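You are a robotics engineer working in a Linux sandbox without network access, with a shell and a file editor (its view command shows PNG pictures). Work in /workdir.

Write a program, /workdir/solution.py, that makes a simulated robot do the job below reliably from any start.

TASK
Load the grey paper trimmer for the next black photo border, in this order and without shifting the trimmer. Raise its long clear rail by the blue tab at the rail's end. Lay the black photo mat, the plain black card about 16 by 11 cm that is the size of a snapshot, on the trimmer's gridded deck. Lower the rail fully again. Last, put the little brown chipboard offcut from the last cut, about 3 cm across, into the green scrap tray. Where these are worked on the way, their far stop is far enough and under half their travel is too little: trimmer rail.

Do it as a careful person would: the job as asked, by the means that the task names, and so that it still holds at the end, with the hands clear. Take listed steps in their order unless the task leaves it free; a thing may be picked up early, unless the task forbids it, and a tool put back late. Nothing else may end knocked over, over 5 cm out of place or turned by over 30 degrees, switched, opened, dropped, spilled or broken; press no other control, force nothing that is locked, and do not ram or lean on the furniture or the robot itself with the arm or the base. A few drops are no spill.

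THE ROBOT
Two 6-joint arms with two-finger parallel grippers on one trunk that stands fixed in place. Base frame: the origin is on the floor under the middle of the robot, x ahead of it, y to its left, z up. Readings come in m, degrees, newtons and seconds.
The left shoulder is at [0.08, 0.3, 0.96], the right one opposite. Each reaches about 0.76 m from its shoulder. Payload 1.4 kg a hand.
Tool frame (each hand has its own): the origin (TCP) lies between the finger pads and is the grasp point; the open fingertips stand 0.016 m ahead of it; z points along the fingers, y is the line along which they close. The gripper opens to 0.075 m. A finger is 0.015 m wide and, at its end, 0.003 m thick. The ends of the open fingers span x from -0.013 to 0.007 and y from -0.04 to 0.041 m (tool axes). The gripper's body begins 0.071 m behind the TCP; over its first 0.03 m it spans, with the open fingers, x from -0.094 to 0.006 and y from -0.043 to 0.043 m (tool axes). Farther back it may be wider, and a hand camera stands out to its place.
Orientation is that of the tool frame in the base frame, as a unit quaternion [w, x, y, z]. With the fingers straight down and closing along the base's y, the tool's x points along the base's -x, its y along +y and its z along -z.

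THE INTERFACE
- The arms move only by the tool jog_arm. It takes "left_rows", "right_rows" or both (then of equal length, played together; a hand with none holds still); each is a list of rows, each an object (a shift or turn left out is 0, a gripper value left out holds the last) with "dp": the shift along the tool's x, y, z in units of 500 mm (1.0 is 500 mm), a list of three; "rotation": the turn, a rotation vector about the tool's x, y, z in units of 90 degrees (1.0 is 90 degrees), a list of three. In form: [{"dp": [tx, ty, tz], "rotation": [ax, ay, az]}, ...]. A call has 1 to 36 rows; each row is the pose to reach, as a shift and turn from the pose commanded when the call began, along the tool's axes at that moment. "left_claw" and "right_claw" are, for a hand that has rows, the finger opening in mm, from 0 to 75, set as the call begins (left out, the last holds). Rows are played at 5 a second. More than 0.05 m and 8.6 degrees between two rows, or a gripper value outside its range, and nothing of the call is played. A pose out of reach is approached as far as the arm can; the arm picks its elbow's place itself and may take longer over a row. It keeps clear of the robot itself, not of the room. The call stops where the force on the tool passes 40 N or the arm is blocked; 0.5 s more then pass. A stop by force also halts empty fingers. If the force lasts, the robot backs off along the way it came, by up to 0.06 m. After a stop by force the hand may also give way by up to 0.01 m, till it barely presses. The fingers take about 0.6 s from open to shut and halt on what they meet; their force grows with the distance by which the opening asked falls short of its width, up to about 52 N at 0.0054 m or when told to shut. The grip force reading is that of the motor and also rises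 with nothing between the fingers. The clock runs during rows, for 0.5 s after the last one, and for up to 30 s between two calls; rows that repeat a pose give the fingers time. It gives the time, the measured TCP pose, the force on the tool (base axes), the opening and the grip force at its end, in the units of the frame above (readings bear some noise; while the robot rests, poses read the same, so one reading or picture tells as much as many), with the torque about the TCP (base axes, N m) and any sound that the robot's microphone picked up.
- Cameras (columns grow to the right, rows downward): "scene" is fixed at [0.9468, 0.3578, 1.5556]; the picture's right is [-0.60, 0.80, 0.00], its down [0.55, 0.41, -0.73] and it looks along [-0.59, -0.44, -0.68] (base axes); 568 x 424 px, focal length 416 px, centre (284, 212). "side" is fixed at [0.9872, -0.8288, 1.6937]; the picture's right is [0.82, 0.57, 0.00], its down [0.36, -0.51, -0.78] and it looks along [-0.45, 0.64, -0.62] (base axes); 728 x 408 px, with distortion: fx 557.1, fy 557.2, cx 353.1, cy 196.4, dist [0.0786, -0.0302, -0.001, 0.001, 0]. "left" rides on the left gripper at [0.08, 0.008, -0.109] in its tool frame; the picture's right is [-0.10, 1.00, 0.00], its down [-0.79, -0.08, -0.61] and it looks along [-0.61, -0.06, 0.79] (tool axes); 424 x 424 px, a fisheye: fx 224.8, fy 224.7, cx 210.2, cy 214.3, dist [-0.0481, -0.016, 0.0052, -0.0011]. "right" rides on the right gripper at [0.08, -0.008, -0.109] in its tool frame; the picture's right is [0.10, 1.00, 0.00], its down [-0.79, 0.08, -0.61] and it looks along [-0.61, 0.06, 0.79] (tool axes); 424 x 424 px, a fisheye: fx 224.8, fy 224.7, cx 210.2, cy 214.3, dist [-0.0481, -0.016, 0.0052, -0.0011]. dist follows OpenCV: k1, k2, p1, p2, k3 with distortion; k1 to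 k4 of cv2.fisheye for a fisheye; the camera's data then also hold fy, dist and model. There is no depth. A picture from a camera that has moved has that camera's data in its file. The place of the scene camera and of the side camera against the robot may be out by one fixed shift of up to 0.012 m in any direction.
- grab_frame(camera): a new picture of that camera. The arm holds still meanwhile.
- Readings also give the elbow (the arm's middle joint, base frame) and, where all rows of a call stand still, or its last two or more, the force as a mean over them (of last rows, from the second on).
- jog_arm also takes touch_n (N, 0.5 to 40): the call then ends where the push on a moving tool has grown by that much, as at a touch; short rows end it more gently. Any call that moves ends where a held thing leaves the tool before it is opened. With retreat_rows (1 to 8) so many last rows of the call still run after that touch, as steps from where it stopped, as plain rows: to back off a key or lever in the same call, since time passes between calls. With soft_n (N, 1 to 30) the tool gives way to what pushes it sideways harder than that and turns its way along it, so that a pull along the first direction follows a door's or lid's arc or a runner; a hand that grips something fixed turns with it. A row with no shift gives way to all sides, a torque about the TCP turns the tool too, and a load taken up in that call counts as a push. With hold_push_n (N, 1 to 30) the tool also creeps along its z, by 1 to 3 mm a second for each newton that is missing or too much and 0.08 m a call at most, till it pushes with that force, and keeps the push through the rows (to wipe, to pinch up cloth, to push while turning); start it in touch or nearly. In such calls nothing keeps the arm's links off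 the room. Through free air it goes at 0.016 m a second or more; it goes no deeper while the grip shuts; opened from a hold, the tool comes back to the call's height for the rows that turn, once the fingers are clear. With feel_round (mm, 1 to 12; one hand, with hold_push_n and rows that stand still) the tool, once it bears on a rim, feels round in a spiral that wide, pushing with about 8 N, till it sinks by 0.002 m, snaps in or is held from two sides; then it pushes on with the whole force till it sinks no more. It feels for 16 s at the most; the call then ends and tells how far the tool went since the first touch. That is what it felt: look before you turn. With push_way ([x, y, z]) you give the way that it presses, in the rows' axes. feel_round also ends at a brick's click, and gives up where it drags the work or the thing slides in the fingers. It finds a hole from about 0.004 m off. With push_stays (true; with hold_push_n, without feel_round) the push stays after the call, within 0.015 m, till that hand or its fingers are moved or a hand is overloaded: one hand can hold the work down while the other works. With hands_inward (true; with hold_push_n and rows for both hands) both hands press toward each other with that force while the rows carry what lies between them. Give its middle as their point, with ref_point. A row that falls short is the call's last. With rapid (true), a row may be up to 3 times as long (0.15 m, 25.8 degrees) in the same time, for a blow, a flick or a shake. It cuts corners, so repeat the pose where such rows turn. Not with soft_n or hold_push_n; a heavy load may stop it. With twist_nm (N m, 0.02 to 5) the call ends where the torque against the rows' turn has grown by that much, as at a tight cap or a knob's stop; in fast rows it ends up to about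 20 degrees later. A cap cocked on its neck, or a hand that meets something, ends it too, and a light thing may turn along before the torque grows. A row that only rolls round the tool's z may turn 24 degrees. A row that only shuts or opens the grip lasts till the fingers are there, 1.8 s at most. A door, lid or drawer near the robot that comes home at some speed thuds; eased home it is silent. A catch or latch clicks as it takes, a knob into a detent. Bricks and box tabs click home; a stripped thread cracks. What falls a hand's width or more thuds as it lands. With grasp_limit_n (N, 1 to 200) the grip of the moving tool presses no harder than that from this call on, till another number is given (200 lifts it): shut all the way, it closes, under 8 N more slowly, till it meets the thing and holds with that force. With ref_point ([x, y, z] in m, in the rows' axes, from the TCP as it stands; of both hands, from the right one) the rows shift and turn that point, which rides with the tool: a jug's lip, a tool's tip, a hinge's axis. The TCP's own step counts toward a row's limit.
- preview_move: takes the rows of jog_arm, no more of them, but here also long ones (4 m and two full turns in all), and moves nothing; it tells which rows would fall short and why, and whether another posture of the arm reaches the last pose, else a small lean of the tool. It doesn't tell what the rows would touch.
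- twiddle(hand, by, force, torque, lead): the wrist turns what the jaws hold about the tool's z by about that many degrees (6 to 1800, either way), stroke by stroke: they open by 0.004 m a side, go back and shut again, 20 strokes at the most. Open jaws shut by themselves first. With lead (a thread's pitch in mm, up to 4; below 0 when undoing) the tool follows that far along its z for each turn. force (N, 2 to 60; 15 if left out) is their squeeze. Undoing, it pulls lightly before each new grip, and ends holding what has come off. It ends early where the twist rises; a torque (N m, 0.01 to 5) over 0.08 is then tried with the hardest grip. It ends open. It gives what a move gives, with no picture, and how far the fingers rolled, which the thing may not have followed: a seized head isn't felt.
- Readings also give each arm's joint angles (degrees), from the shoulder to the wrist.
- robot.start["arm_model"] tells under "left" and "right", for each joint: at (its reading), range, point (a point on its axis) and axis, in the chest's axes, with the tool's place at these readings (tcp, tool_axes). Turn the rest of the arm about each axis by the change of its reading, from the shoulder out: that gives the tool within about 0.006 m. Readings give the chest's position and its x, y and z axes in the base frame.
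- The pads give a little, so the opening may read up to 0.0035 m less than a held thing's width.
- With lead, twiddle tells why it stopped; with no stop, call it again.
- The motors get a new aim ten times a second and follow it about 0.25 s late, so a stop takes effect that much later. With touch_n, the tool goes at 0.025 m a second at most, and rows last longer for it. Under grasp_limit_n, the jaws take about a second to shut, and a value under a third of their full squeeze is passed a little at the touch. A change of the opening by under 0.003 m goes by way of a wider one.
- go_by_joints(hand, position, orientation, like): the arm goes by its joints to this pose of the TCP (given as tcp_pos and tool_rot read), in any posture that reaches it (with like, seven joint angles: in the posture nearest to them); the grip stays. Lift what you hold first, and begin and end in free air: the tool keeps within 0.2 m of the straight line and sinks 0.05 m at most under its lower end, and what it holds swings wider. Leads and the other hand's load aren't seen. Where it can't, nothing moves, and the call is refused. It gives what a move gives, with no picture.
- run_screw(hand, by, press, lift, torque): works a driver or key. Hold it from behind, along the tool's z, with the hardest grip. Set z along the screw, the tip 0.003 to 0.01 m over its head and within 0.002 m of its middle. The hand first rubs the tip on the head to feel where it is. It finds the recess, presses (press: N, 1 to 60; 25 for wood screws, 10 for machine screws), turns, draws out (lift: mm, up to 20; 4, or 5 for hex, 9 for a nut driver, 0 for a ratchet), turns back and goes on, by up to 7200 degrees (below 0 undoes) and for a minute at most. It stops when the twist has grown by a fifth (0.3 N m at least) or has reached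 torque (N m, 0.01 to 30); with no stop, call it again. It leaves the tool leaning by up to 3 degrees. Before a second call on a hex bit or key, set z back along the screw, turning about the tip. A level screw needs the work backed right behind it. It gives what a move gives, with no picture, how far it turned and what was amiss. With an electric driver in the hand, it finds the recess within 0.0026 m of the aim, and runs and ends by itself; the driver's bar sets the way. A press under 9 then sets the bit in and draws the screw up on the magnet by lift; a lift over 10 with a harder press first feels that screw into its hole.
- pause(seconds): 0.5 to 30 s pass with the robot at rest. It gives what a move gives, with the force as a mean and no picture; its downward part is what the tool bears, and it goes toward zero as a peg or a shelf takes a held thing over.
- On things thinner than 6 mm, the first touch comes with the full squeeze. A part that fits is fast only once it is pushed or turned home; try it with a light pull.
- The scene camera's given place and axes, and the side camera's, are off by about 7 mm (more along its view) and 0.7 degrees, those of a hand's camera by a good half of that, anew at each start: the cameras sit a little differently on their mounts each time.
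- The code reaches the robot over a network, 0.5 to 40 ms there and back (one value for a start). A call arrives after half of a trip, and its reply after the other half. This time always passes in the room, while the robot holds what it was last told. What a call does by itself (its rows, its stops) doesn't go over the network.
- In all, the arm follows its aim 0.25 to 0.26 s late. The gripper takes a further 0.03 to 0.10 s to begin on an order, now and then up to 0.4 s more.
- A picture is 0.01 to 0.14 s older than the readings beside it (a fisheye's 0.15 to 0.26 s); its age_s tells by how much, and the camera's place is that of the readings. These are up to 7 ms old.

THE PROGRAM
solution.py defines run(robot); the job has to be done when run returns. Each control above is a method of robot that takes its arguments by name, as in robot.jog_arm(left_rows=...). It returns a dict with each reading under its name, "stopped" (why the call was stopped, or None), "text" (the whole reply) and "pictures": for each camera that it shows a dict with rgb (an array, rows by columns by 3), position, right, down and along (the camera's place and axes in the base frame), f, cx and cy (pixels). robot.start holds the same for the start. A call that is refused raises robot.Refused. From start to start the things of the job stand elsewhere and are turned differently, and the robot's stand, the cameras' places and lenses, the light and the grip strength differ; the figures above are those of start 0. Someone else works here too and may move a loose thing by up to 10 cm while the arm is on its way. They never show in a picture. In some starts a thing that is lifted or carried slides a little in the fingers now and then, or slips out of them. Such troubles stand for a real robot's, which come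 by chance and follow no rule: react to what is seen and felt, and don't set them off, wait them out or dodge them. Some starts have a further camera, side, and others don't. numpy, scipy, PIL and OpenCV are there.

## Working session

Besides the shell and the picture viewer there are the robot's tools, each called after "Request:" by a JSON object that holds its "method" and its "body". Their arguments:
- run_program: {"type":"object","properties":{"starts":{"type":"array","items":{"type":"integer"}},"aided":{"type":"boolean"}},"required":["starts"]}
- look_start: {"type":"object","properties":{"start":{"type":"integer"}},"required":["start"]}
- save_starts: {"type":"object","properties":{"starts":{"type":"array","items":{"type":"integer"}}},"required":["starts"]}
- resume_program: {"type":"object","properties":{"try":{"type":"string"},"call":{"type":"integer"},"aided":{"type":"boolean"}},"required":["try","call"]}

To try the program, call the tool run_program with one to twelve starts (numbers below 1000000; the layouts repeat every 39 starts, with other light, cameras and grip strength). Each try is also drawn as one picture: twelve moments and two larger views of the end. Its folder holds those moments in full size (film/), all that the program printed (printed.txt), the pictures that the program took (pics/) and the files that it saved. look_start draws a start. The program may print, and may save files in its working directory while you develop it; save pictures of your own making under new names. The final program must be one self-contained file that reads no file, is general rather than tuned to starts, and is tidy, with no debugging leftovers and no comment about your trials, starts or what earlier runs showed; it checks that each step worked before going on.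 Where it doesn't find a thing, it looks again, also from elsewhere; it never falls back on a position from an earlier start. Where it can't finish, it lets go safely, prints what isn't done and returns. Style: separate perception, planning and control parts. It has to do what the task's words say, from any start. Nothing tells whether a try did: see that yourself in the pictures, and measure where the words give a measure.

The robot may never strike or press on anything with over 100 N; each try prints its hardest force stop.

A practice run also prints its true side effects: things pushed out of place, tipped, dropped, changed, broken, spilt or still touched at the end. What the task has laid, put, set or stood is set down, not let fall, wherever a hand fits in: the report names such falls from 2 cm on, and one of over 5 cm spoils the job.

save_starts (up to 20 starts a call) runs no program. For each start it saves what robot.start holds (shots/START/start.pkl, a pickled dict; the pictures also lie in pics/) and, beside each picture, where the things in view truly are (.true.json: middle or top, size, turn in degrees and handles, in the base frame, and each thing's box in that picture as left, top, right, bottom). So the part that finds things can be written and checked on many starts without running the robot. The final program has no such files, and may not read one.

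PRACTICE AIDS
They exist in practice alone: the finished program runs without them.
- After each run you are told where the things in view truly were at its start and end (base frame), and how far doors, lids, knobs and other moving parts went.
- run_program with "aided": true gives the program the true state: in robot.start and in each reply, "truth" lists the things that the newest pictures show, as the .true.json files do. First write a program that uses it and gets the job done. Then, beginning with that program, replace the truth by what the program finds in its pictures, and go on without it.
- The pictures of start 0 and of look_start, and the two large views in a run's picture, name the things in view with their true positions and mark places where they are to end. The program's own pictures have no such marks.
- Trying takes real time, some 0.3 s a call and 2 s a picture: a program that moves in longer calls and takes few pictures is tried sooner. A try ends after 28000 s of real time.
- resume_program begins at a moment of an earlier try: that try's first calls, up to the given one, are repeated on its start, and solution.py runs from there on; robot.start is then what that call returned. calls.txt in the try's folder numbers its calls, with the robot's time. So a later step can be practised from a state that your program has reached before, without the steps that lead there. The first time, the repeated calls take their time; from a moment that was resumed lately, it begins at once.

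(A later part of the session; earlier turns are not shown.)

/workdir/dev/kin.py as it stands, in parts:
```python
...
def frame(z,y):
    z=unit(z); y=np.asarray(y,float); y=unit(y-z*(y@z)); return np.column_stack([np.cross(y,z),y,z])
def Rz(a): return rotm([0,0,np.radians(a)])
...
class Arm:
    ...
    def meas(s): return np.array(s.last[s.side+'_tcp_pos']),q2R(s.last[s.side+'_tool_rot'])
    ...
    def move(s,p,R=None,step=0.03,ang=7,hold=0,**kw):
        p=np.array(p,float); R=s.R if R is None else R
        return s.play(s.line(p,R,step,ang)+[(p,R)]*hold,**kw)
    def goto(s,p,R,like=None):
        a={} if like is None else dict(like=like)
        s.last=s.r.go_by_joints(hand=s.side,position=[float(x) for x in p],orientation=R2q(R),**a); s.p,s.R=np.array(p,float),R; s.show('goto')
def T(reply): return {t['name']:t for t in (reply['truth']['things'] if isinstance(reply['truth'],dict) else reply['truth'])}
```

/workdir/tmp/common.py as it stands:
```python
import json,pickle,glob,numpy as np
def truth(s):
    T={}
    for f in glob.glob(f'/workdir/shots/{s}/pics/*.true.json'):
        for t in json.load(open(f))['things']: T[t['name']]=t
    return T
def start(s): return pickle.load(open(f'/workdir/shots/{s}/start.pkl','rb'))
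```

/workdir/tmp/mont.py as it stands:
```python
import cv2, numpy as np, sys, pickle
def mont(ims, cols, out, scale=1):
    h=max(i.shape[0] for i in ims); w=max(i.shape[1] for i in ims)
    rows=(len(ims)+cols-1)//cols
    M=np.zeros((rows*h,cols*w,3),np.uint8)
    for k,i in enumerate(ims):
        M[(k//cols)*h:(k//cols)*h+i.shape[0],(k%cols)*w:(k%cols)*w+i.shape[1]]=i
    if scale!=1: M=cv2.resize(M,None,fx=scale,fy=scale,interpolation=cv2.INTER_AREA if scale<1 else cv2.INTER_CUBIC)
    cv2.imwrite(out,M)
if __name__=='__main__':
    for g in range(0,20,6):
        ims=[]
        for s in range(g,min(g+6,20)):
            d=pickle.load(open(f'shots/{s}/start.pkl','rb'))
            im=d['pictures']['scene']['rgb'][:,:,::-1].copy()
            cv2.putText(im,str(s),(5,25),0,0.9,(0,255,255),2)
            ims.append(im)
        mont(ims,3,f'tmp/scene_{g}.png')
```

```bash
cd /workdir/runs/003_start13; ls . pics film; cut -c1-600 printed.txt | head -40; cut -c1-200 calls.txt
```

```text
.:
calls.txt
film
film.png
pics
printed.txt
solution.py

film:
00_0s.png
01_6s.png
02_6s.png
03_11s.png
04_11s.png
05_12s.png
06_12s.png
07_20s.png
08_20s.png
09_20s.png
10_20s.png
11_20s.png

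pics:
000_left.json
000_left.png
000_right.json
000_right.png
000_scene.json
000_scene.png
000_side.json
000_side.png
005_left.json
005_left.png
007_left.json
007_left.png
010_left.json
010_left.png
012_right.json
012_right.png
014_right.json
014_right.png
018_right.json
018_right.png
019_scene.json
019_scene.png
020_side.json
020_side.png
022_right.json
022_right.png
027_left.json
027_left.png
028_scene.json
028_scene.png
029_side.json
029_side.png
dict_keys(['stopped', 'text', 't', 'left_tcp_pos', 'left_tool_rot', 'left_force', 'left_ft_torque', 'left_grip_width', 'left_grip_force', 'left_joint angles', 'left_elbow', 'right_tcp_pos', 'right_tool_rot', 'right_force', 'right_ft_torque', 'right_grip_width', 'right_grip_force', 'right_joint angles', 'right_elbow', 'chest position', 'chest axes', 'truth', 'pictures', 'arm_model'])
<class 'list'>
 t 1.2 cmd [0.3983 0.3008 0.8855] err mm [0. 0. 0.] deg [ 0.   0.  -0.1] F [-0.2, 0.3, 0.5] w 0.0751 0.1 
t: 1.2
left_tcp_pos: [0.3983, 0.3008, 0.8855]
left_tool_rot: [0.003, 0.004, 1.0, 0.003]
left_force: [-0.2, 0.3, 0.5]
left_mean force: [-0.03, 0.23, 0.15]
left_ft_torque: [0.0, -0.01, 0.03]
left_grip_width: 0.0751
left_grip_force: 0.1
left_joint angles: [0.1, 26.7, 0.0, 93.2, 59.8, 90.4, -0.3]
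left_elbow: [0.1989, 0.3, 1.1961]
right_tcp_pos: [0.3963, -0.2997, 0.8844]
right_tool_rot: [-0.001, -0.004, 1.0, -0.003]
right_force: [0.2, 0.4, -0.2]
right_mean force: [-0.17, 0.09, -0.24]
right_ft_torque: [0.01, 0.0, -0.04]
right_grip_width: 0.0751
right_grip_force: 0.0
right_joint angles: [0.2, 26.7, 0.0, 93.4, 60.0, 90.3, -0.2]
right_elbow: [0.199, -0.299, 1.1962]
left joints allow a turn about the tool's z of: [120.0, -120.0]
chest position: [-0.0, -0.0001, 0.96]
chest axes: [[1.0, 0.0, 0.0], [0.0, 1.0, 0.0], [0.0, 0.0, 1.0]]
dict_keys(['stopped', 'text', 't', 'left_tcp_pos', 'left_tool_rot', 'left_force', 'left_mean force', 'left_ft_torque', 'left_grip_width', 'left_grip_force', 'left_joint angles', 'left_elbow', 'right_tcp_pos', 'right_tool_rot', 'right_force', 'right_mean force', 'right_ft_torque', 'right_grip_width', 'right_grip_force', 'right_joint angles', 'right_elbow', "left joints allow a turn about the tool's z of", 'chest position', 'chest axes', 'truth', 'pictures']) dict_keys([])
{'stopped': None, 'text': 'every row is in reach', 'every row is in reach': '', 'truth': [{'name': 'trimmer rail', 'centre': [0.631, -0.037, 0.774], 'handles': [[0.509, -0.166, 0.774]], 'moves': 'turns', 'axis': [-0.71, 0.71, 0.0], 'pivot': [0.767, 0.095, 0.782], 'now': -0.0, 'shut_open': [0.0, 100.0]}, {'name': 'black photo mat', 'centre': [0.453, 0.198, 0.762], 'corners': [[0.438, 0.294, 0.76], [0.358, 0.219, 0.76], [0.467, 0.102, 0.76], [0.547, 0.177, 0.76]], 'top_z': 0.764, 'own_corners': [[0.358, 0.219, 0.76], [0.467, 0.102, 0.76], [0.547, 0.177, 0.76], [0.438, 0.294, 0.76]], 'lies_open':
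{'stopped': None, 'text': 'left hand would fall short: row 1 (row 1: joint 4 at its end (1 is at the shoulder); short by 0.377 m and 0.0 degrees; no clear posture reaches the last pose from here)', 'left hand would fall short': 'row 1 (row 1: joint 4 at its end (1 is at the shoulder); short by 0.377 m and 0.0 degrees; no clear posture reaches the last pose from here)', 'truth': [{'name': 'trimmer rail', 'centre': [0.631, -0.037, 0.774], 'handles': [[0.509, -0.166, 0.774]], 'moves': 'turns', 'axis': [-0.71, 0.71, 0.0], 'pivot': [0.767, 0.095, 0.782], 'now': -0.0, 'shut_open': [0.0, 100.0]}, {'n
 t 2.7 cmd [0.453 0.198 0.862] err mm [0.3 1.3 3.4] deg [-0.3 -0.6  0.6] F [-8.1, 3.0, -0.8] w 0.0751 0.1 
dict_keys(['stopped', 'text', 'taken', 'truth', 'pictures']) taken
 t 4.1 cmd [0.65  0.259 0.811] err mm [-100.1  -41.9   36.4] deg [-0.6 -4.9 -5.7] F [-9.3, 0.7, 0.3] w 0.035 0.1 
 t 5.8 cmd [0.65  0.259 0.811] err mm [-89.1 -43.9  20.7] deg [-0.9 -6.4 -5.6] F [-2.1, -0.3, -2.7] w 0.0 44.8 
 t 7.9 cmd [ 0.509 -0.166  0.874] err mm [ 0.  -1.8  3.7] deg [ 0.1 -0.3 -0.4] F [-11.4, -3.7, -2.3] w 0.0751 0.0 
 t 8.6 cmd [ 0.5444 -0.1306  0.819 ] err mm [-31.7 -32.6  43.9] deg [-0.2  0.7  0. ] F [2.6, -0.7, -0.6] w 0.0751 0.1 
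 t 11.2 cmd [ 0.4878 -0.1872  0.834 ] err mm [-28.6 -30.6  41.2] deg [-0.6  0.1 -0.3] F [4.6, -0.2, -1.4] w 0.0751 0.0 
 t 12.3 cmd [ 0.5373 -0.1377  0.834 ] err mm [-31.8 -30.6  44.9] deg [ 0.1  0.1 -0. ] F [-4.9, -1.3, 3.8] w 0.0751 0.2 
 t 14.3 cmd [ 0.4736 -0.1024  0.834 ] err mm [-31.1 -31.4  44. ] deg [-0.4 -0.3 -0.3] F [-3.8, 1.1, 0.1] w 0.0751 0.1 
goto t 15.5 cmd [ 0.3  -0.4   0.95] err mm [ 2.8 -0.7 -0.7] deg [ 0.  -0.5  0.2] F [0.9, 0.5, -0.2] w 0.0751 0.1 
t: 15.5
left_tcp_pos: [0.5554, 0.2161, 0.8253]
1 1.2 s jog_arm
2 1.2 s preview_move
3 1.2 s preview_move
4 2.7 s jog_arm
5 2.8 s grab_frame
6 4.1 s jog_arm
7 4.1 s grab_frame
8 5.8 s jog_arm
9 5.8 s grab_frame
10 7.9 s jog_arm
11 7.9 s grab_frame
12 8.6 s jog_arm
13 8.6 s grab_frame
14 11.2 s jog_arm
15 12.3 s jog_arm
16 12.3 s grab_frame
17 12.3 s grab_frame
18 12.3 s grab_frame
19 14.3 s jog_arm
20 14.3 s grab_frame
21 15.5 s go_by_joints
22 16.2 s jog_arm
23 19.9 s jog_arm
24 19.9 s grab_frame
25 20.0 s grab_frame
26 20.0 s grab_frame
```

View /workdir/runs/003_start13/film.png

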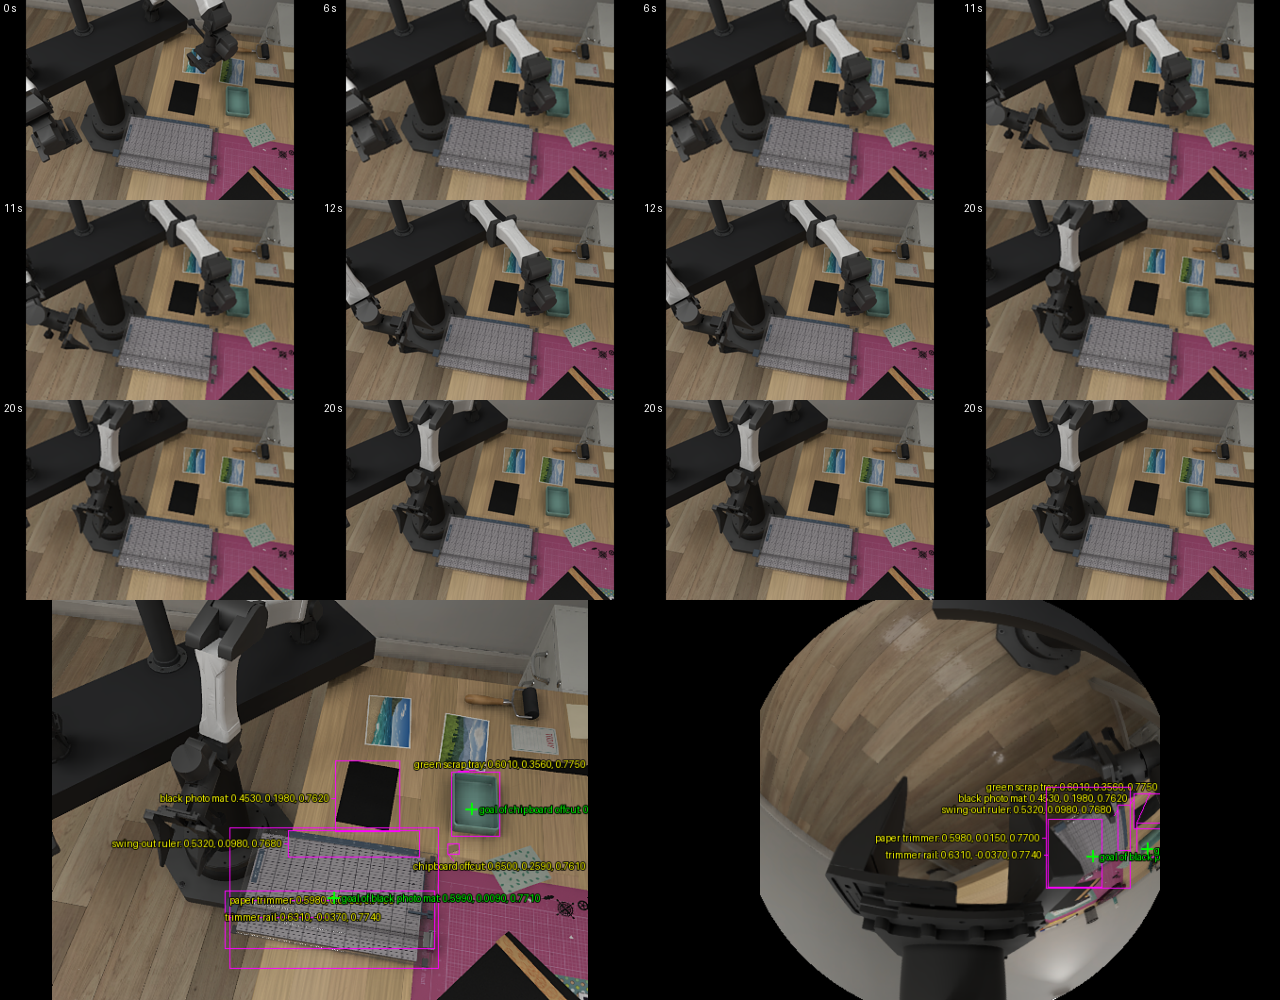

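```bash
cd /workdir; cat > tmp/m.py <<'E'
import sys,glob,cv2,numpy as np
sys.path.insert(0,'/workdir/tmp')
from mont import mont
# usage: m.py run cols scale ids...
run=glob.glob(f'/workdir/runs/{sys.argv[1]}_*')[0]; cols=int(sys.argv[2]); sc=float(sys.argv[3])
ims=[]
fs=[]
for a in sys.argv[4:]:
    if a in('left','right','scene','side'): fs+=sorted(glob.glob(f'{run}/pics/*_{a}.png'))[1:]
    elif '-' in a:
        x,y=a.split('-')
        for k in range(int(x),int(y)+1): fs+=sorted(glob.glob(f'{run}/pics/{k:03d}_*.png'))
    else: fs+=sorted(glob.glob(f'{run}/pics/{int(a):03d}_*.png'))
for f in fs:
    im=cv2.imread(f); im=(255*(im/255)**0.7).astype(np.uint8)
    cv2.putText(im,f.split('/')[-1][:-4],(3,14),0,0.5,(0,255,255),1); ims.append(im)
mont(ims,cols,'/workdir/tmp/a.png',sc)
E
python3 tmp/m.py 003 3 1.4 5 7 10 12 18 22
```

```text
(no output)
```

View /workdir/tmp/a.png

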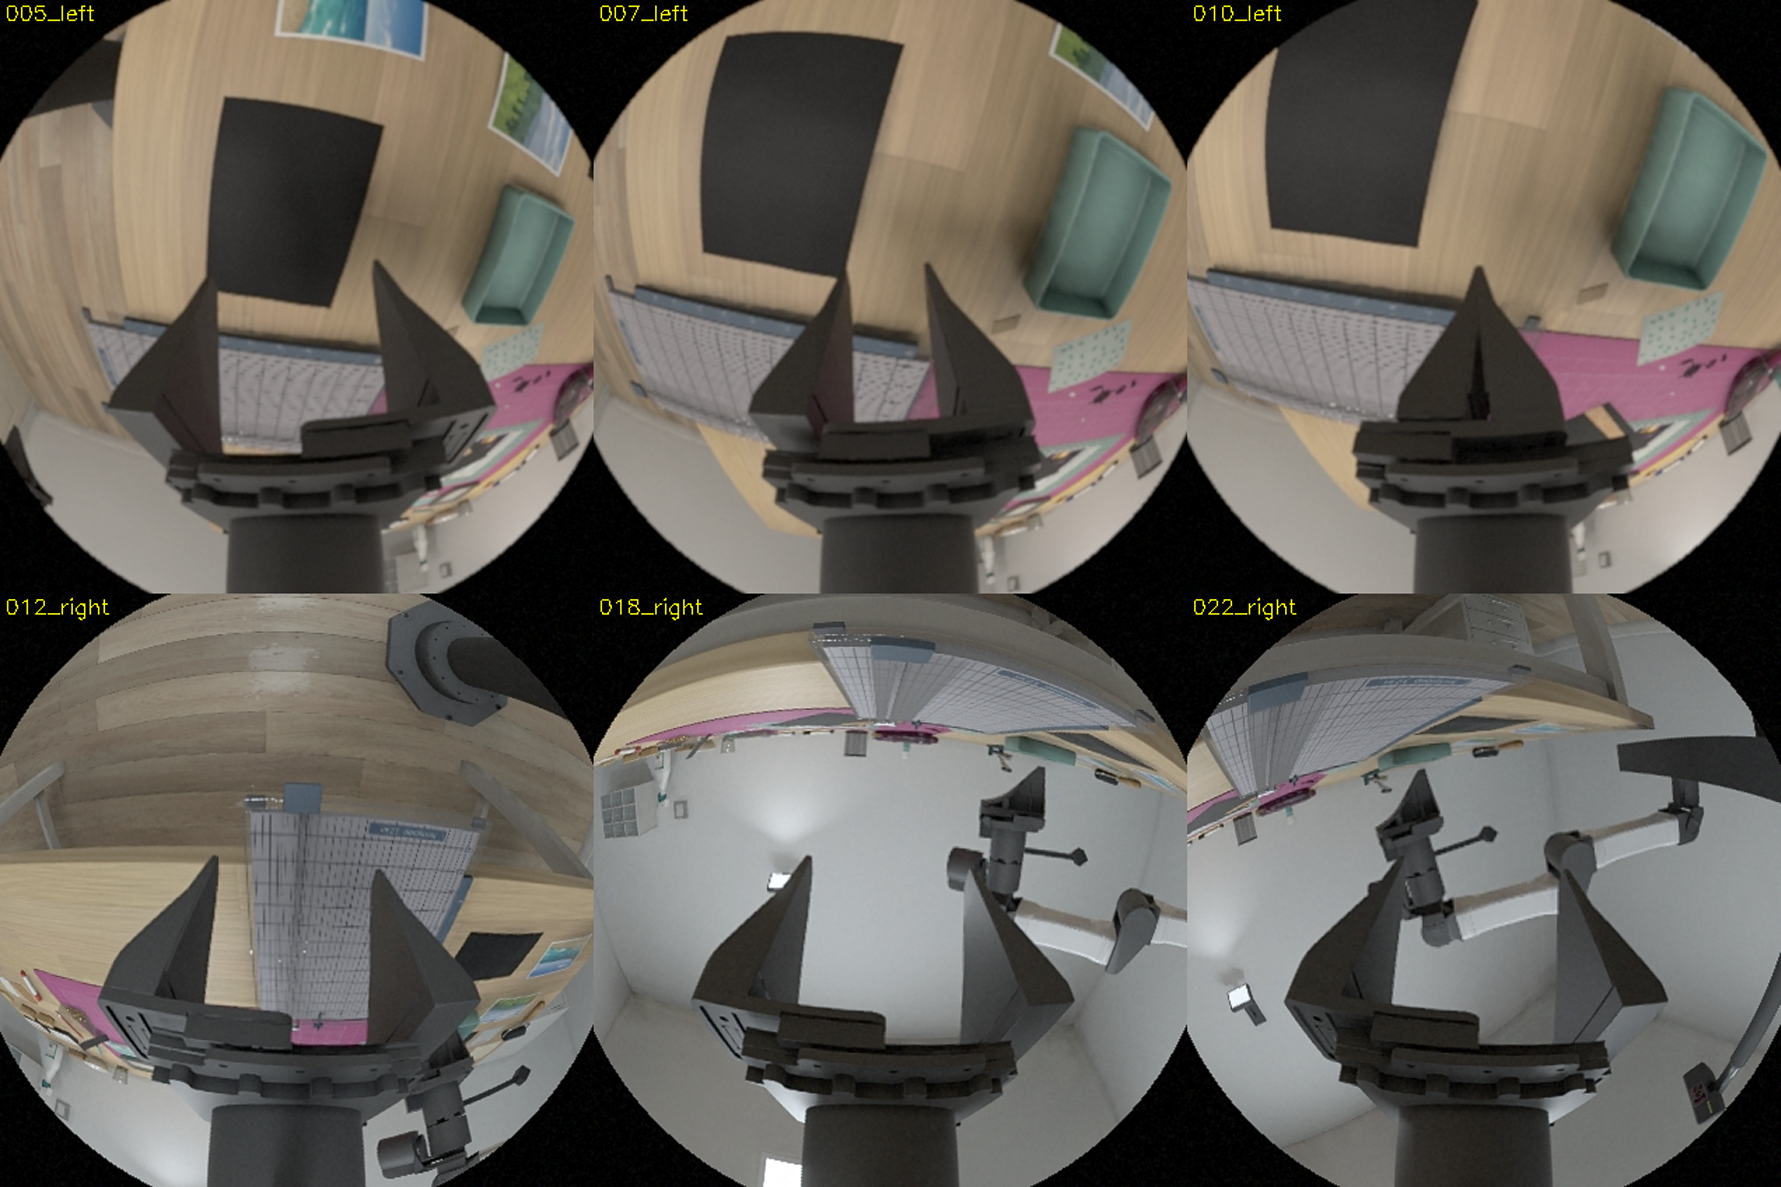

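```bash
cd /workdir; cat > dev/cam.py <<'E'
import numpy as np, cv2, json
class Cam:
    def __init__(s,d):
        s.d=d; s.rgb=d['rgb']; s.p=np.array(d['position'],float)
        R=np.column_stack([d['right'],d['down'],d['along']]); U,_,V=np.linalg.svd(R); s.R=U@V
        s.f=np.array([d['f'],d.get('fy',d['f'])]); s.c=np.array([d['cx'],d['cy']])-0.5
        s.model=d.get('model'); s.k=np.array(d.get('dist',[0]*5),float)
    def project(s,P,p=None,R=None):
        p=s.p if p is None else p; R=s.R if R is None else R
        X=(np.asarray(P,float)-p)@R; k=s.k
        if s.model=='fisheye':
            r=np.hypot(X[...,0],X[...,1])+1e-12; th=np.arctan2(r,X[...,2]); t2=th*th
            xy=X[...,:2]*(th*(1+t2*(k[0]+t2*(k[1]+t2*(k[2]+t2*k[3]))))/r)[...,None]
        else:
            x=X[...,0]/X[...,2]; y=X[...,1]/X[...,2]; r2=x*x+y*y; g=1+r2*(k[0]+r2*(k[1]+r2*k[4]))
            xy=np.stack([x*g+2*k[2]*x*y+k[3]*(r2+2*x*x),y*g+k[2]*(r2+2*y*y)+2*k[3]*x*y],-1)
        return xy*s.f+s.c
    def ray(s,px):
        xy=((np.asarray(px,float)-s.c)/s.f).reshape(-1,1,2)
        if s.model=='fisheye': xy=cv2.fisheye.undistortPoints(xy,np.eye(3),s.k)
        else: xy=cv2.undistortPoints(xy,np.eye(3),s.k)
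        d=np.c_[xy.reshape(-1,2),np.ones(len(xy))]@s.R.T
        return d/np.linalg.norm(d,axis=1)[:,None]
    def on_plane(s,px,z):
        d=s.ray(px); return s.p+d*((z-s.p[2])/d[:,2])[:,None]
    def ortho(s,o,ex,ey,xr,yr,res):
        X,Y=np.meshgrid(np.arange(xr[0],xr[1],res),np.arange(yr[0],yr[1],res))
        px=s.project(np.asarray(o)+X[...,None]*ex+Y[...,None]*ey).astype(np.float32)
        return cv2.remap(s.rgb,px[...,0],px[...,1],cv2.INTER_CUBIC)
def load(f):
    d=json.load(open(f+'.json')); d['rgb']=cv2.imread(f+'.png')[:,:,::-1].copy(); return Cam(d)
E
python3 - <<'E'
import sys; sys.path[:0]=['/workdir/tmp','/workdir/dev']
from common import *; from cam import *; from kin import *; from mont import mont
t=truth(13); D=Rz(-45); o=np.array(t['trimmer deck']['top'])
polys=[o+np.array([[a*.095,b*.155,0] for a,b in [(-1,-1),(1,-1),(1,1),(-1,1)]])@D.T]+[np.array(x['corners']) for x in t.values() if 'corners' in x]
ims=[]
for n in ['000_scene','005_left','010_left','012_right','018_right','027_left']:
    c=load('/workdir/runs/003_start13/pics/'+n); im=cv2.resize(c.rgb[:,:,::-1],None,fx=1.4,fy=1.4)
    for P in polys:
        Q=np.vstack([np.linspace(P[i],P[(i+1)%4],12) for i in range(4)])
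        for q in c.project(Q): cv2.circle(im,tuple(((q+.5)*1.4).astype(int).tolist()),1,(0,255,0),-1)
    for P in [t['trimmer rail']['handles'][0],t['trimmer rail']['pivot'],t['chipboard offcut']['centre']]:
        cv2.circle(im,tuple(((c.project(P)+.5)*1.4).astype(int).tolist()),2,(0,0,255),-1)
    ims.append(im[:,-594:])
mont(ims,3,'/workdir/tmp/a.png')
E
```

```text
(no output)
```

View /workdir/tmp/a.png

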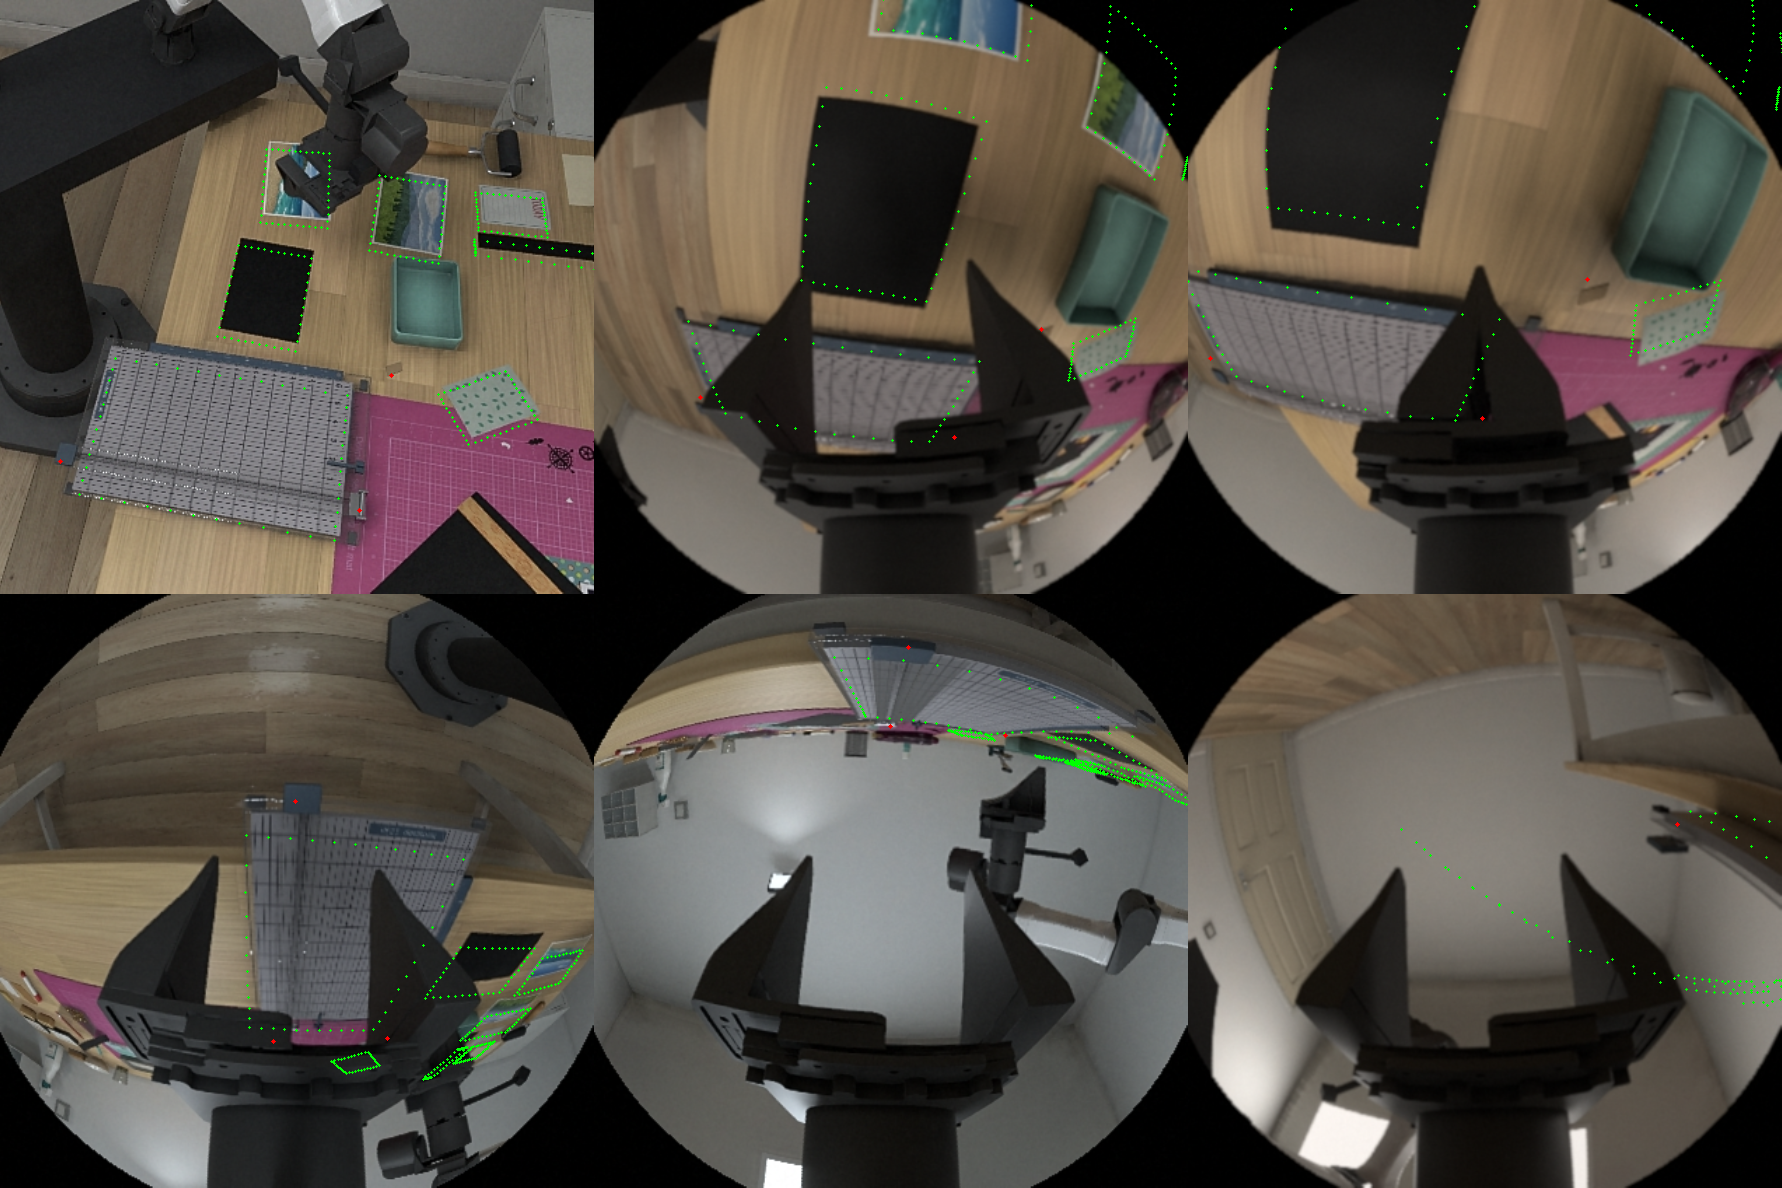

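```bash
cd /workdir; cat > dev/e2.py <<'E'
def mt(robot,cam='scene'):
    r=robot.grab_frame(camera=cam); m=T(r).get('black photo mat'); 
    if m: print('   MAT',m['centre'],m['top_z'],m['lies_open'],[c[2] for c in m['own_corners']])
def run(robot):
    t=T(robot.start)
    L=Arm(robot,'left')
    D=Rz(t['trimmer deck']['yaw']); u,v,w=D.T
    mat=np.array(t['black photo mat']['centre']); mat[2]=0.76
    R=frame(-w,-u)
    L.move(mat+[0,0,0.06],R,hold=2); robot.grab_frame(camera='left')
    L.move(mat+[0,0,0.03],R,step=0.005)
    for z in [0.025,0.02,0.016,0.012,0.008,0.004,0.0]:
        L.move(mat+[0,0,z],R,step=0.002,hold=1)
    mt(robot,'left')
    for c in [65,55,45,35,25]:
        L.move(L.p,claw=c,hold=2); mt(robot,'left')
    mt(robot)
    L.move(mat+[0,0,0.04],R,step=0.005); mt(robot,'left');mt(robot)
    L.move(mat+[0,0,0.1],R,step=0.005); mt(robot,'left');mt(robot)
    L.move(mat+[0,0,0.03],R,step=0.005); mt(robot,'left');mt(robot)
    L.move(L.p,claw=75,hold=3); mt(robot,'left')
    L.move(mat+[0,0,0.1],R,step=0.01); mt(robot,'left')
E
cat dev/kin.py dev/e2.py > solution.py
```

```text
(no output)
```

Request:
{"method": "run_program", "body": {"starts": [0], "aided": true}}

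```text
start 0: the program ran to its end; ended at 34 s after 35 calls; force stops 0; side effects: none; picture: runs/004_start0/film.png
truly, at the start (base frame, m): trimmer rail middle [0.595, -0.143, 0.774], turned to -0.0 degrees (shut 0.0, open 100.0); black photo mat middle [0.417, 0.092, 0.762], its own corners [[0.323, 0.113, 0.76], [0.432, -0.004, 0.76], [0.512, 0.071, 0.76], [0.403, 0.188, 0.76]], 100% lying open; trimmer deck top [0.563, -0.097, 0.771], turned -45.0 degrees; chipboard offcut middle [0.488, 0.142, 0.761], turned -38.0 degrees; green scrap tray middle [0.563, 0.191, 0.775], turned -51.0 degrees; hills snapshot middle [0.428, 0.357, 0.762], its own corners [[0.339, 0.379, 0.76], [0.441, 0.267, 0.76], [0.516, 0.335, 0.76], [0.415, 0.448, 0.76]], 100% lying open; beach snapshot middle [0.283, 0.255, 0.762], its own corners [[0.192, 0.266, 0.76], [0.307, 0.166, 0.76], [0.374, 0.243, 0.76], [0.259, 0.343, 0.761]], 100% lying open; rubber brayer middle [0.388, 0.495, 0.772], turned -42.0 degrees; journal card middle [0.513, 0.491, 0.761], its own corners [[0.45, 0.479, 0.76], [0.506, 0.428, 0.76], [0.575, 0.504, 0.76], [0.519, 0.555, 0.76]], 100% lying open; rubber roller middle [0.438, 0.552, 0.776], turned to -0.1 degrees (shut 0.0, open 360.0); paper trimmer middle [0.563, -0.091, 0.77], turned -45.0 degrees; narrow black mat middle [0.597, 0.477, 0.761], its own corners [[0.515, 0.41, 0.76], [0.536, 0.391, 0.76], [0.68, 0.544, 0.76], [0.659, 0.564, 0.76]], 100% lying open; swing-out ruler middle [0.496, -0.008, 0.768], turned to 0.0 degrees (shut 0.0, open 90.0); fern card middle [0.72, 0.225, 0.763], its own corners [[0.671, 0.185, 0.76], [0.744, 0.166, 0.763], [0.77, 0.264, 0.762], [0.697, 0.284, 0.76]], 100% lying open; cream card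 blank middle [0.569, 0.654, 0.762], its own corners [[0.557, 0.564, 0.76], [0.658, 0.672, 0.76], [0.581, 0.744, 0.76], [0.48, 0.636, 0.76]], 100% lying open; width stop middle [0.689, 0.011, 0.779], slid to 0.0 (shut 0.0, open 0.09)
truly, at the end (base frame, m): trimmer rail middle [0.595, -0.143, 0.774], turned to -0.0 degrees (shut 0.0, open 100.0); black photo mat middle [0.401, 0.103, 0.762], its own corners [[0.306, 0.124, 0.76], [0.416, 0.007, 0.76], [0.496, 0.083, 0.76], [0.387, 0.199, 0.76]], 100% lying open; trimmer deck top [0.563, -0.097, 0.771], turned -45.0 degrees; chipboard offcut middle [0.488, 0.142, 0.761], turned -38.0 degrees; green scrap tray middle [0.563, 0.191, 0.775], turned -51.0 degrees; swing-out ruler middle [0.496, -0.008, 0.768], turned to 0.0 degrees (shut 0.0, open 90.0); beach snapshot middle [0.283, 0.255, 0.762], its own corners [[0.192, 0.266, 0.76], [0.307, 0.166, 0.76], [0.374, 0.243, 0.76], [0.259, 0.343, 0.761]], 100% lying open; paper trimmer middle [0.563, -0.091, 0.77], turned -45.0 degrees; hills snapshot middle [0.428, 0.357, 0.762], its own corners [[0.339, 0.379, 0.76], [0.441, 0.267, 0.76], [0.516, 0.335, 0.76], [0.415, 0.448, 0.76]], 100% lying open; width stop middle [0.689, 0.011, 0.779], slid to 0.0 (shut 0.0, open 0.09); fern card middle [0.72, 0.225, 0.763], its own corners [[0.671, 0.185, 0.76], [0.744, 0.166, 0.763], [0.77, 0.264, 0.762], [0.697, 0.284, 0.76]], 100% lying open; rubber brayer middle [0.388, 0.495, 0.772], turned -42.0 degrees; journal card middle [0.513, 0.491, 0.761], its own corners [[0.45, 0.479, 0.76], [0.506, 0.428, 0.76], [0.575, 0.504, 0.76], [0.519, 0.555, 0.76]], 100% lying open; narrow black mat middle [0.597, 0.477, 0.761], its own corners [[0.515, 0.41, 0.76], [0.536, 0.391, 0.76],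 [0.68, 0.544, 0.76], [0.659, 0.564, 0.76]], 100% lying open; black compass die-cut middle [0.827, 0.237, 0.763], turned -48.0 degrees
truly, parts that move: trimmer rail turns from 0 (shut) to 100 (open) degrees: -0 at the start, -0 to -0 on the way, -0 at the end; rubber roller turns from 0 (shut) to 360 (open) degrees: -0.1 at the start, -0.1 to -0.1 on the way, -0.1 at the end; swing-out ruler turns from 0 (shut) to 90 (open) degrees: 0 at the start, 0 to 0 on the way, 0 at the end; width stop slides from 0 (shut) to 90 (open) mm: 0 at the start, 0 to 0 on the way, 0 at the end
9.8 cmd [0.417 0.092 0.772] err mm [ 3.3 -1.2  7.1] deg [-0.3 -0.7 -0.1] F [-0.3, 0.8, 3.2] w 0.0749 0.0 
 t 11.1 cmd [0.417 0.092 0.768] err mm [ 3.5 -1.  10.8] deg [-0.3 -0.7 -0.1] F [-1.7, 1.1, 4.8] w 0.0749 0.0 
 t 12.4 cmd [0.417 0.092 0.764] err mm [ 3.8 -1.1 14.7] deg [-0.5 -0.7 -0.1] F [-0.9, 0.0, 5.7] w 0.0749 0.2 
 t 13.7 cmd [0.417 0.092 0.76 ] err mm [ 4.3 -2.5 18. ] deg [-0.7 -0.8 -0.1] F [-0.5, 1.3, 7.4] w 0.0749 0.1 
   MAT [0.419, 0.09, 0.761] 0.762 1.0 [0.76, 0.76, 0.761, 0.76]
 t 15.0 cmd [0.417 0.092 0.76 ] err mm [ 7.  -4.6 17.5] deg [-1.4 -1.4 -0.1] F [0.7, 0.4, 6.7] w 0.0648 0.1 
   MAT [0.418, 0.091, 0.761] 0.762 1.0 [0.76, 0.76, 0.761, 0.76]
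 t 16.4 cmd [0.417 0.092 0.76 ] err mm [ 7.8 -5.2 17.8] deg [-1.7 -1.7 -0.1] F [-0.7, -0.2, 6.3] w 0.0547 0.1 
   MAT [0.416, 0.094, 0.761] 0.762 1.0 [0.76, 0.76, 0.761, 0.76]
 t 17.7 cmd [0.417 0.092 0.76 ] err mm [ 8.6 -6.3 17.5] deg [-1.8 -1.9 -0.1] F [1.1, -0.5, 6.9] w 0.0451 2.1 
   MAT [0.414, 0.096, 0.761] 0.761 1.0 [0.76, 0.76, 0.761, 0.76]
 t 19.8 cmd [0.417 0.092 0.76 ] err mm [ 8.3 -6.3 17.5] deg [-1.8 -1.9 -0.1] F [1.1, 0.5, 6.7] w 0.0341 2.0 
   MAT [0.414, 0.096, 0.761] 0.762 1.0 [0.76, 0.76, 0.761, 0.76]
 t 21.6 cmd [0.417 0.092 0.76 ] err mm [ 8.1 -6.4 17.5] deg [-1.9 -1.8 -0.1] F [0.1, 0.4, 6.4] w 0.0281 0.0 
   MAT [0.414, 0.096, 0.761] 0.762 1.0 [0.76, 0.76, 0.761, 0.76]
   MAT [0.414, 0.096, 0.761] 0.762 1.0 [0.76, 0.76, 0.761, 0.76]
 t 23.9 cmd [0.417 0.092 0.8  ] err mm [-4.4  1.1 -7.2] deg [ 0.1  1.3 -0.1] F [0.0, 0.6, -3.5] w 0.0252 0.1 
   MAT [0.401, 0.103, 0.762] 0.764 1.0 [0.76, 0.76, 0.76, 0.76]
   MAT [0.401, 0.103, 0.762] 0.764 1.0 [0.76, 0.76, 0.76, 0.76]
 t 26.9 cmd [0.417 0.092 0.86 ] err mm [-3.6  0.8 -7.3] deg [ 0.1  1.3 -0.1] F [-0.4, -0.1, -2.5] w 0.0252 0.0 
   MAT [0.401, 0.103, 0.762] 0.764 1.0 [0.76, 0.76, 0.76, 0.76]
   MAT [0.401, 0.103, 0.762] 0.764 1.0 [0.76, 0.76, 0.76, 0.76]
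 t 30.2 cmd [0.417 0.092 0.79 ] err mm [ 2.8 -1.6  7.3] deg [-0.8 -0.6 -0.1] F [-0.1, 0.2, 2.0] w 0.0252 0.1 
   MAT [0.401, 0.103, 0.762] 0.764 1.0 [0.76, 0.76, 0.76, 0.76]
   MAT [0.401, 0.103, 0.762] 0.764 1.0 [0.76, 0.76, 0.76, 0.76]
 t 31.8 cmd [0.417 0.092 0.79 ] err mm [ 2.6 -1.2  5. ] deg [-0.7 -0.5 -0.1] F [0.9, -0.3, 1.1] w 0.0749 0.1 
   MAT [0.401, 0.103, 0.762] 0.764 1.0 [0.76, 0.76, 0.76, 0.76]
 t 33.7 cmd [0.417 0.092 0.86 ] err mm [-2.8  1.8 -7.6] deg [0.1 0.9 0. ] F [-2.7, 1.1, -1.4] w 0.0749 0.1 
   MAT [0.401, 0.103, 0.762] 0.764 1.0 [0.76, 0.76, 0.76, 0.76]
```

```bash
cd /workdir; cat >> dev/kin.py <<'E'
import builtins
_LOG=open('log.txt','w')
def print(*a):
    builtins.print(*a,file=_LOG); _LOG.flush()
def mt(robot,cam='scene',name='black photo mat'):
    r=robot.grab_frame(camera=cam); m=T(r).get(name)
    if m and 'own_corners' in m: print('   MAT',m['centre'],m['top_z'],m['lies_open'],[c[2] for c in m['own_corners']])
    elif m: print('   ',{k:v for k,v in m.items() if k not in('size','box','shut_open','moves')})
    return m
E
cat > dev/e2.py <<'E'
def run(robot):
    t=T(robot.start)
    L=Arm(robot,'left')
    D=Rz(t['trimmer deck']['yaw']); u,v,w=D.T
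    for F,y in [(10,-u),(20,-u),(20,v)]:
        print('=== F',F,y)
        mat=np.array(mt(robot,'side')['centre']); mat[2]=0.76
        R=frame(-w,y)
        L.goto(mat+[0,0,0.07],R)
        L.move(mat+[0,0,0.015],R,step=0.005,claw=75)
        L.move(L.p,hold=8,hold_push_n=F)
        mt(robot,'left')
        L.move(L.p,claw=40,hold=6,hold_push_n=F); mt(robot,'left')
        L.move(L.p,claw=20,hold=6,hold_push_n=F); mt(robot,'left')
        L.move(L.p+[0,0,0.12],R,step=0.01); mt(robot,'left');mt(robot,'side')
        p,_=L.meas()
        L.move(L.p+[0,0,0.79-p[2]-0.014],R,step=0.01)
        L.move(L.p,claw=75,hold=3); mt(robot,'left')
        L.move(L.p+[0,0,0.1],R,step=0.02)
E
cat dev/kin.py dev/e2.py > solution.py
```

```text
(no output)
```

Request:
{"method": "run_program", "body": {"starts": [0], "aided": true}}

```text
start 0: the program ran to its end; ended at 58 s after 48 calls; force stops 0; side effects: none; picture: runs/005_start0/film.png
truly, at the start (base frame, m): trimmer rail middle [0.595, -0.143, 0.774], turned to -0.0 degrees (shut 0.0, open 100.0); black photo mat middle [0.417, 0.092, 0.762], its own corners [[0.323, 0.113, 0.76], [0.432, -0.004, 0.76], [0.512, 0.071, 0.76], [0.403, 0.188, 0.76]], 100% lying open; trimmer deck top [0.563, -0.097, 0.771], turned -45.0 degrees; chipboard offcut middle [0.488, 0.142, 0.761], turned -38.0 degrees; green scrap tray middle [0.563, 0.191, 0.775], turned -51.0 degrees; hills snapshot middle [0.428, 0.357, 0.762], its own corners [[0.339, 0.379, 0.76], [0.441, 0.267, 0.76], [0.516, 0.335, 0.76], [0.415, 0.448, 0.76]], 100% lying open; beach snapshot middle [0.283, 0.255, 0.762], its own corners [[0.192, 0.266, 0.76], [0.307, 0.166, 0.76], [0.374, 0.243, 0.76], [0.259, 0.343, 0.761]], 100%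 lying open; rubber brayer middle [0.388, 0.495, 0.772], turned -42.0 degrees; journal card middle [0.513, 0.491, 0.761], its own corners [[0.45, 0.479, 0.76], [0.506, 0.428, 0.76], [0.575, 0.504, 0.76], [0.519, 0.555, 0.76]], 100% lying open; rubber roller middle [0.438, 0.552, 0.776], turned to -0.1 degrees (shut 0.0, open 360.0); paper trimmer middle [0.563, -0.091, 0.77], turned -45.0 degrees; narrow black mat middle [0.597, 0.477, 0.761], its own corners [[0.515, 0.41, 0.76], [0.536, 0.391, 0.76], [0.68, 0.544, 0.76], [0.659, 0.564, 0.76]], 100% lying open; swing-out ruler middle [0.496, -0.008, 0.768], turned to 0.0 degrees (shut 0.0, open 90.0); fern card middle [0.72, 0.225, 0.763], its own corners [[0.671, 0.185, 0.76], [0.744, 0.166, 0.763], [0.77, 0.264, 0.762], [0.697, 0.284, 0.76]], 100% lying open; cream card blank middle [0.569, 0.654, 0.762], its own corners [[0.557, 0.564, 0.76], [0.658, 0.672, 0.76], [0.581, 0.744, 0.76], [0.48, 0.636, 0.76]], 100% lying open; width stop middle [0.689, 0.011, 0.779], slid to 0.0 (shut 0.0, open 0.09)
truly, at the end (base frame, m): trimmer rail middle [0.595, -0.143, 0.774], turned to -0.0 degrees (shut 0.0, open 100.0); black photo mat middle [0.404, 0.096, 0.771], its own corners [[0.316, 0.12, 0.76], [0.434, 0.012, 0.76], [0.483, 0.063, 0.76], [0.377, 0.179, 0.761]], 76% lying open; trimmer deck top [0.563, -0.097, 0.771], turned -45.0 degrees; chipboard offcut middle [0.488, 0.142, 0.761], turned -38.0 degrees; green scrap tray middle [0.563, 0.191, 0.775], turned -51.0 degrees; swing-out ruler middle [0.496, -0.008, 0.768], turned to 0.0 degrees (shut 0.0, open 90.0); beach snapshot middle [0.283, 0.255, 0.762], its own corners [[0.192, 0.266, 0.76], [0.307, 0.166, 0.76], [0.374, 0.243, 0.76], [0.259, 0.343, 0.761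]], 100% lying open; paper trimmer middle [0.563, -0.091, 0.77], turned -45.0 degrees; hills snapshot middle [0.428, 0.357, 0.762], its own corners [[0.339, 0.379, 0.76], [0.441, 0.267, 0.76], [0.516, 0.335, 0.76], [0.415, 0.448, 0.76]], 100% lying open; width stop middle [0.689, 0.011, 0.779], slid to 0.0 (shut 0.0, open 0.09); fern card middle [0.72, 0.225, 0.763], its own corners [[0.671, 0.185, 0.76], [0.744, 0.166, 0.763], [0.77, 0.264, 0.762], [0.697, 0.284, 0.76]], 100% lying open; rubber brayer middle [0.388, 0.495, 0.772], turned -42.0 degrees; black feather die-cut middle [0.793, 0.228, 0.763], turned -25.0 degrees; journal card middle [0.513, 0.491, 0.761], its own corners [[0.45, 0.479, 0.76], [0.506, 0.428, 0.76], [0.575, 0.504, 0.76], [0.519, 0.555, 0.76]], 100% lying open; narrow black mat middle [0.597, 0.477, 0.761], its own corners [[0.515, 0.41, 0.76], [0.536, 0.391, 0.76], [0.68, 0.544, 0.76], [0.659, 0.564, 0.76]], 100% lying open
truly, parts that move: trimmer rail turns from 0 (shut) to 100 (open) degrees: -0 at the start, -0 to -0 on the way, -0 at the end; rubber roller turns from 0 (shut) to 360 (open) degrees: -0.1 at the start, -0.1 to -0.1 on the way, -0.1 at the end; swing-out ruler turns from 0 (shut) to 90 (open) degrees: 0 at the start, 0 to 0 on the way, 0 at the end; width stop slides from 0 (shut) to 90 (open) mm: 0 at the start, 0 to 0 on the way, 0 at the end
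```

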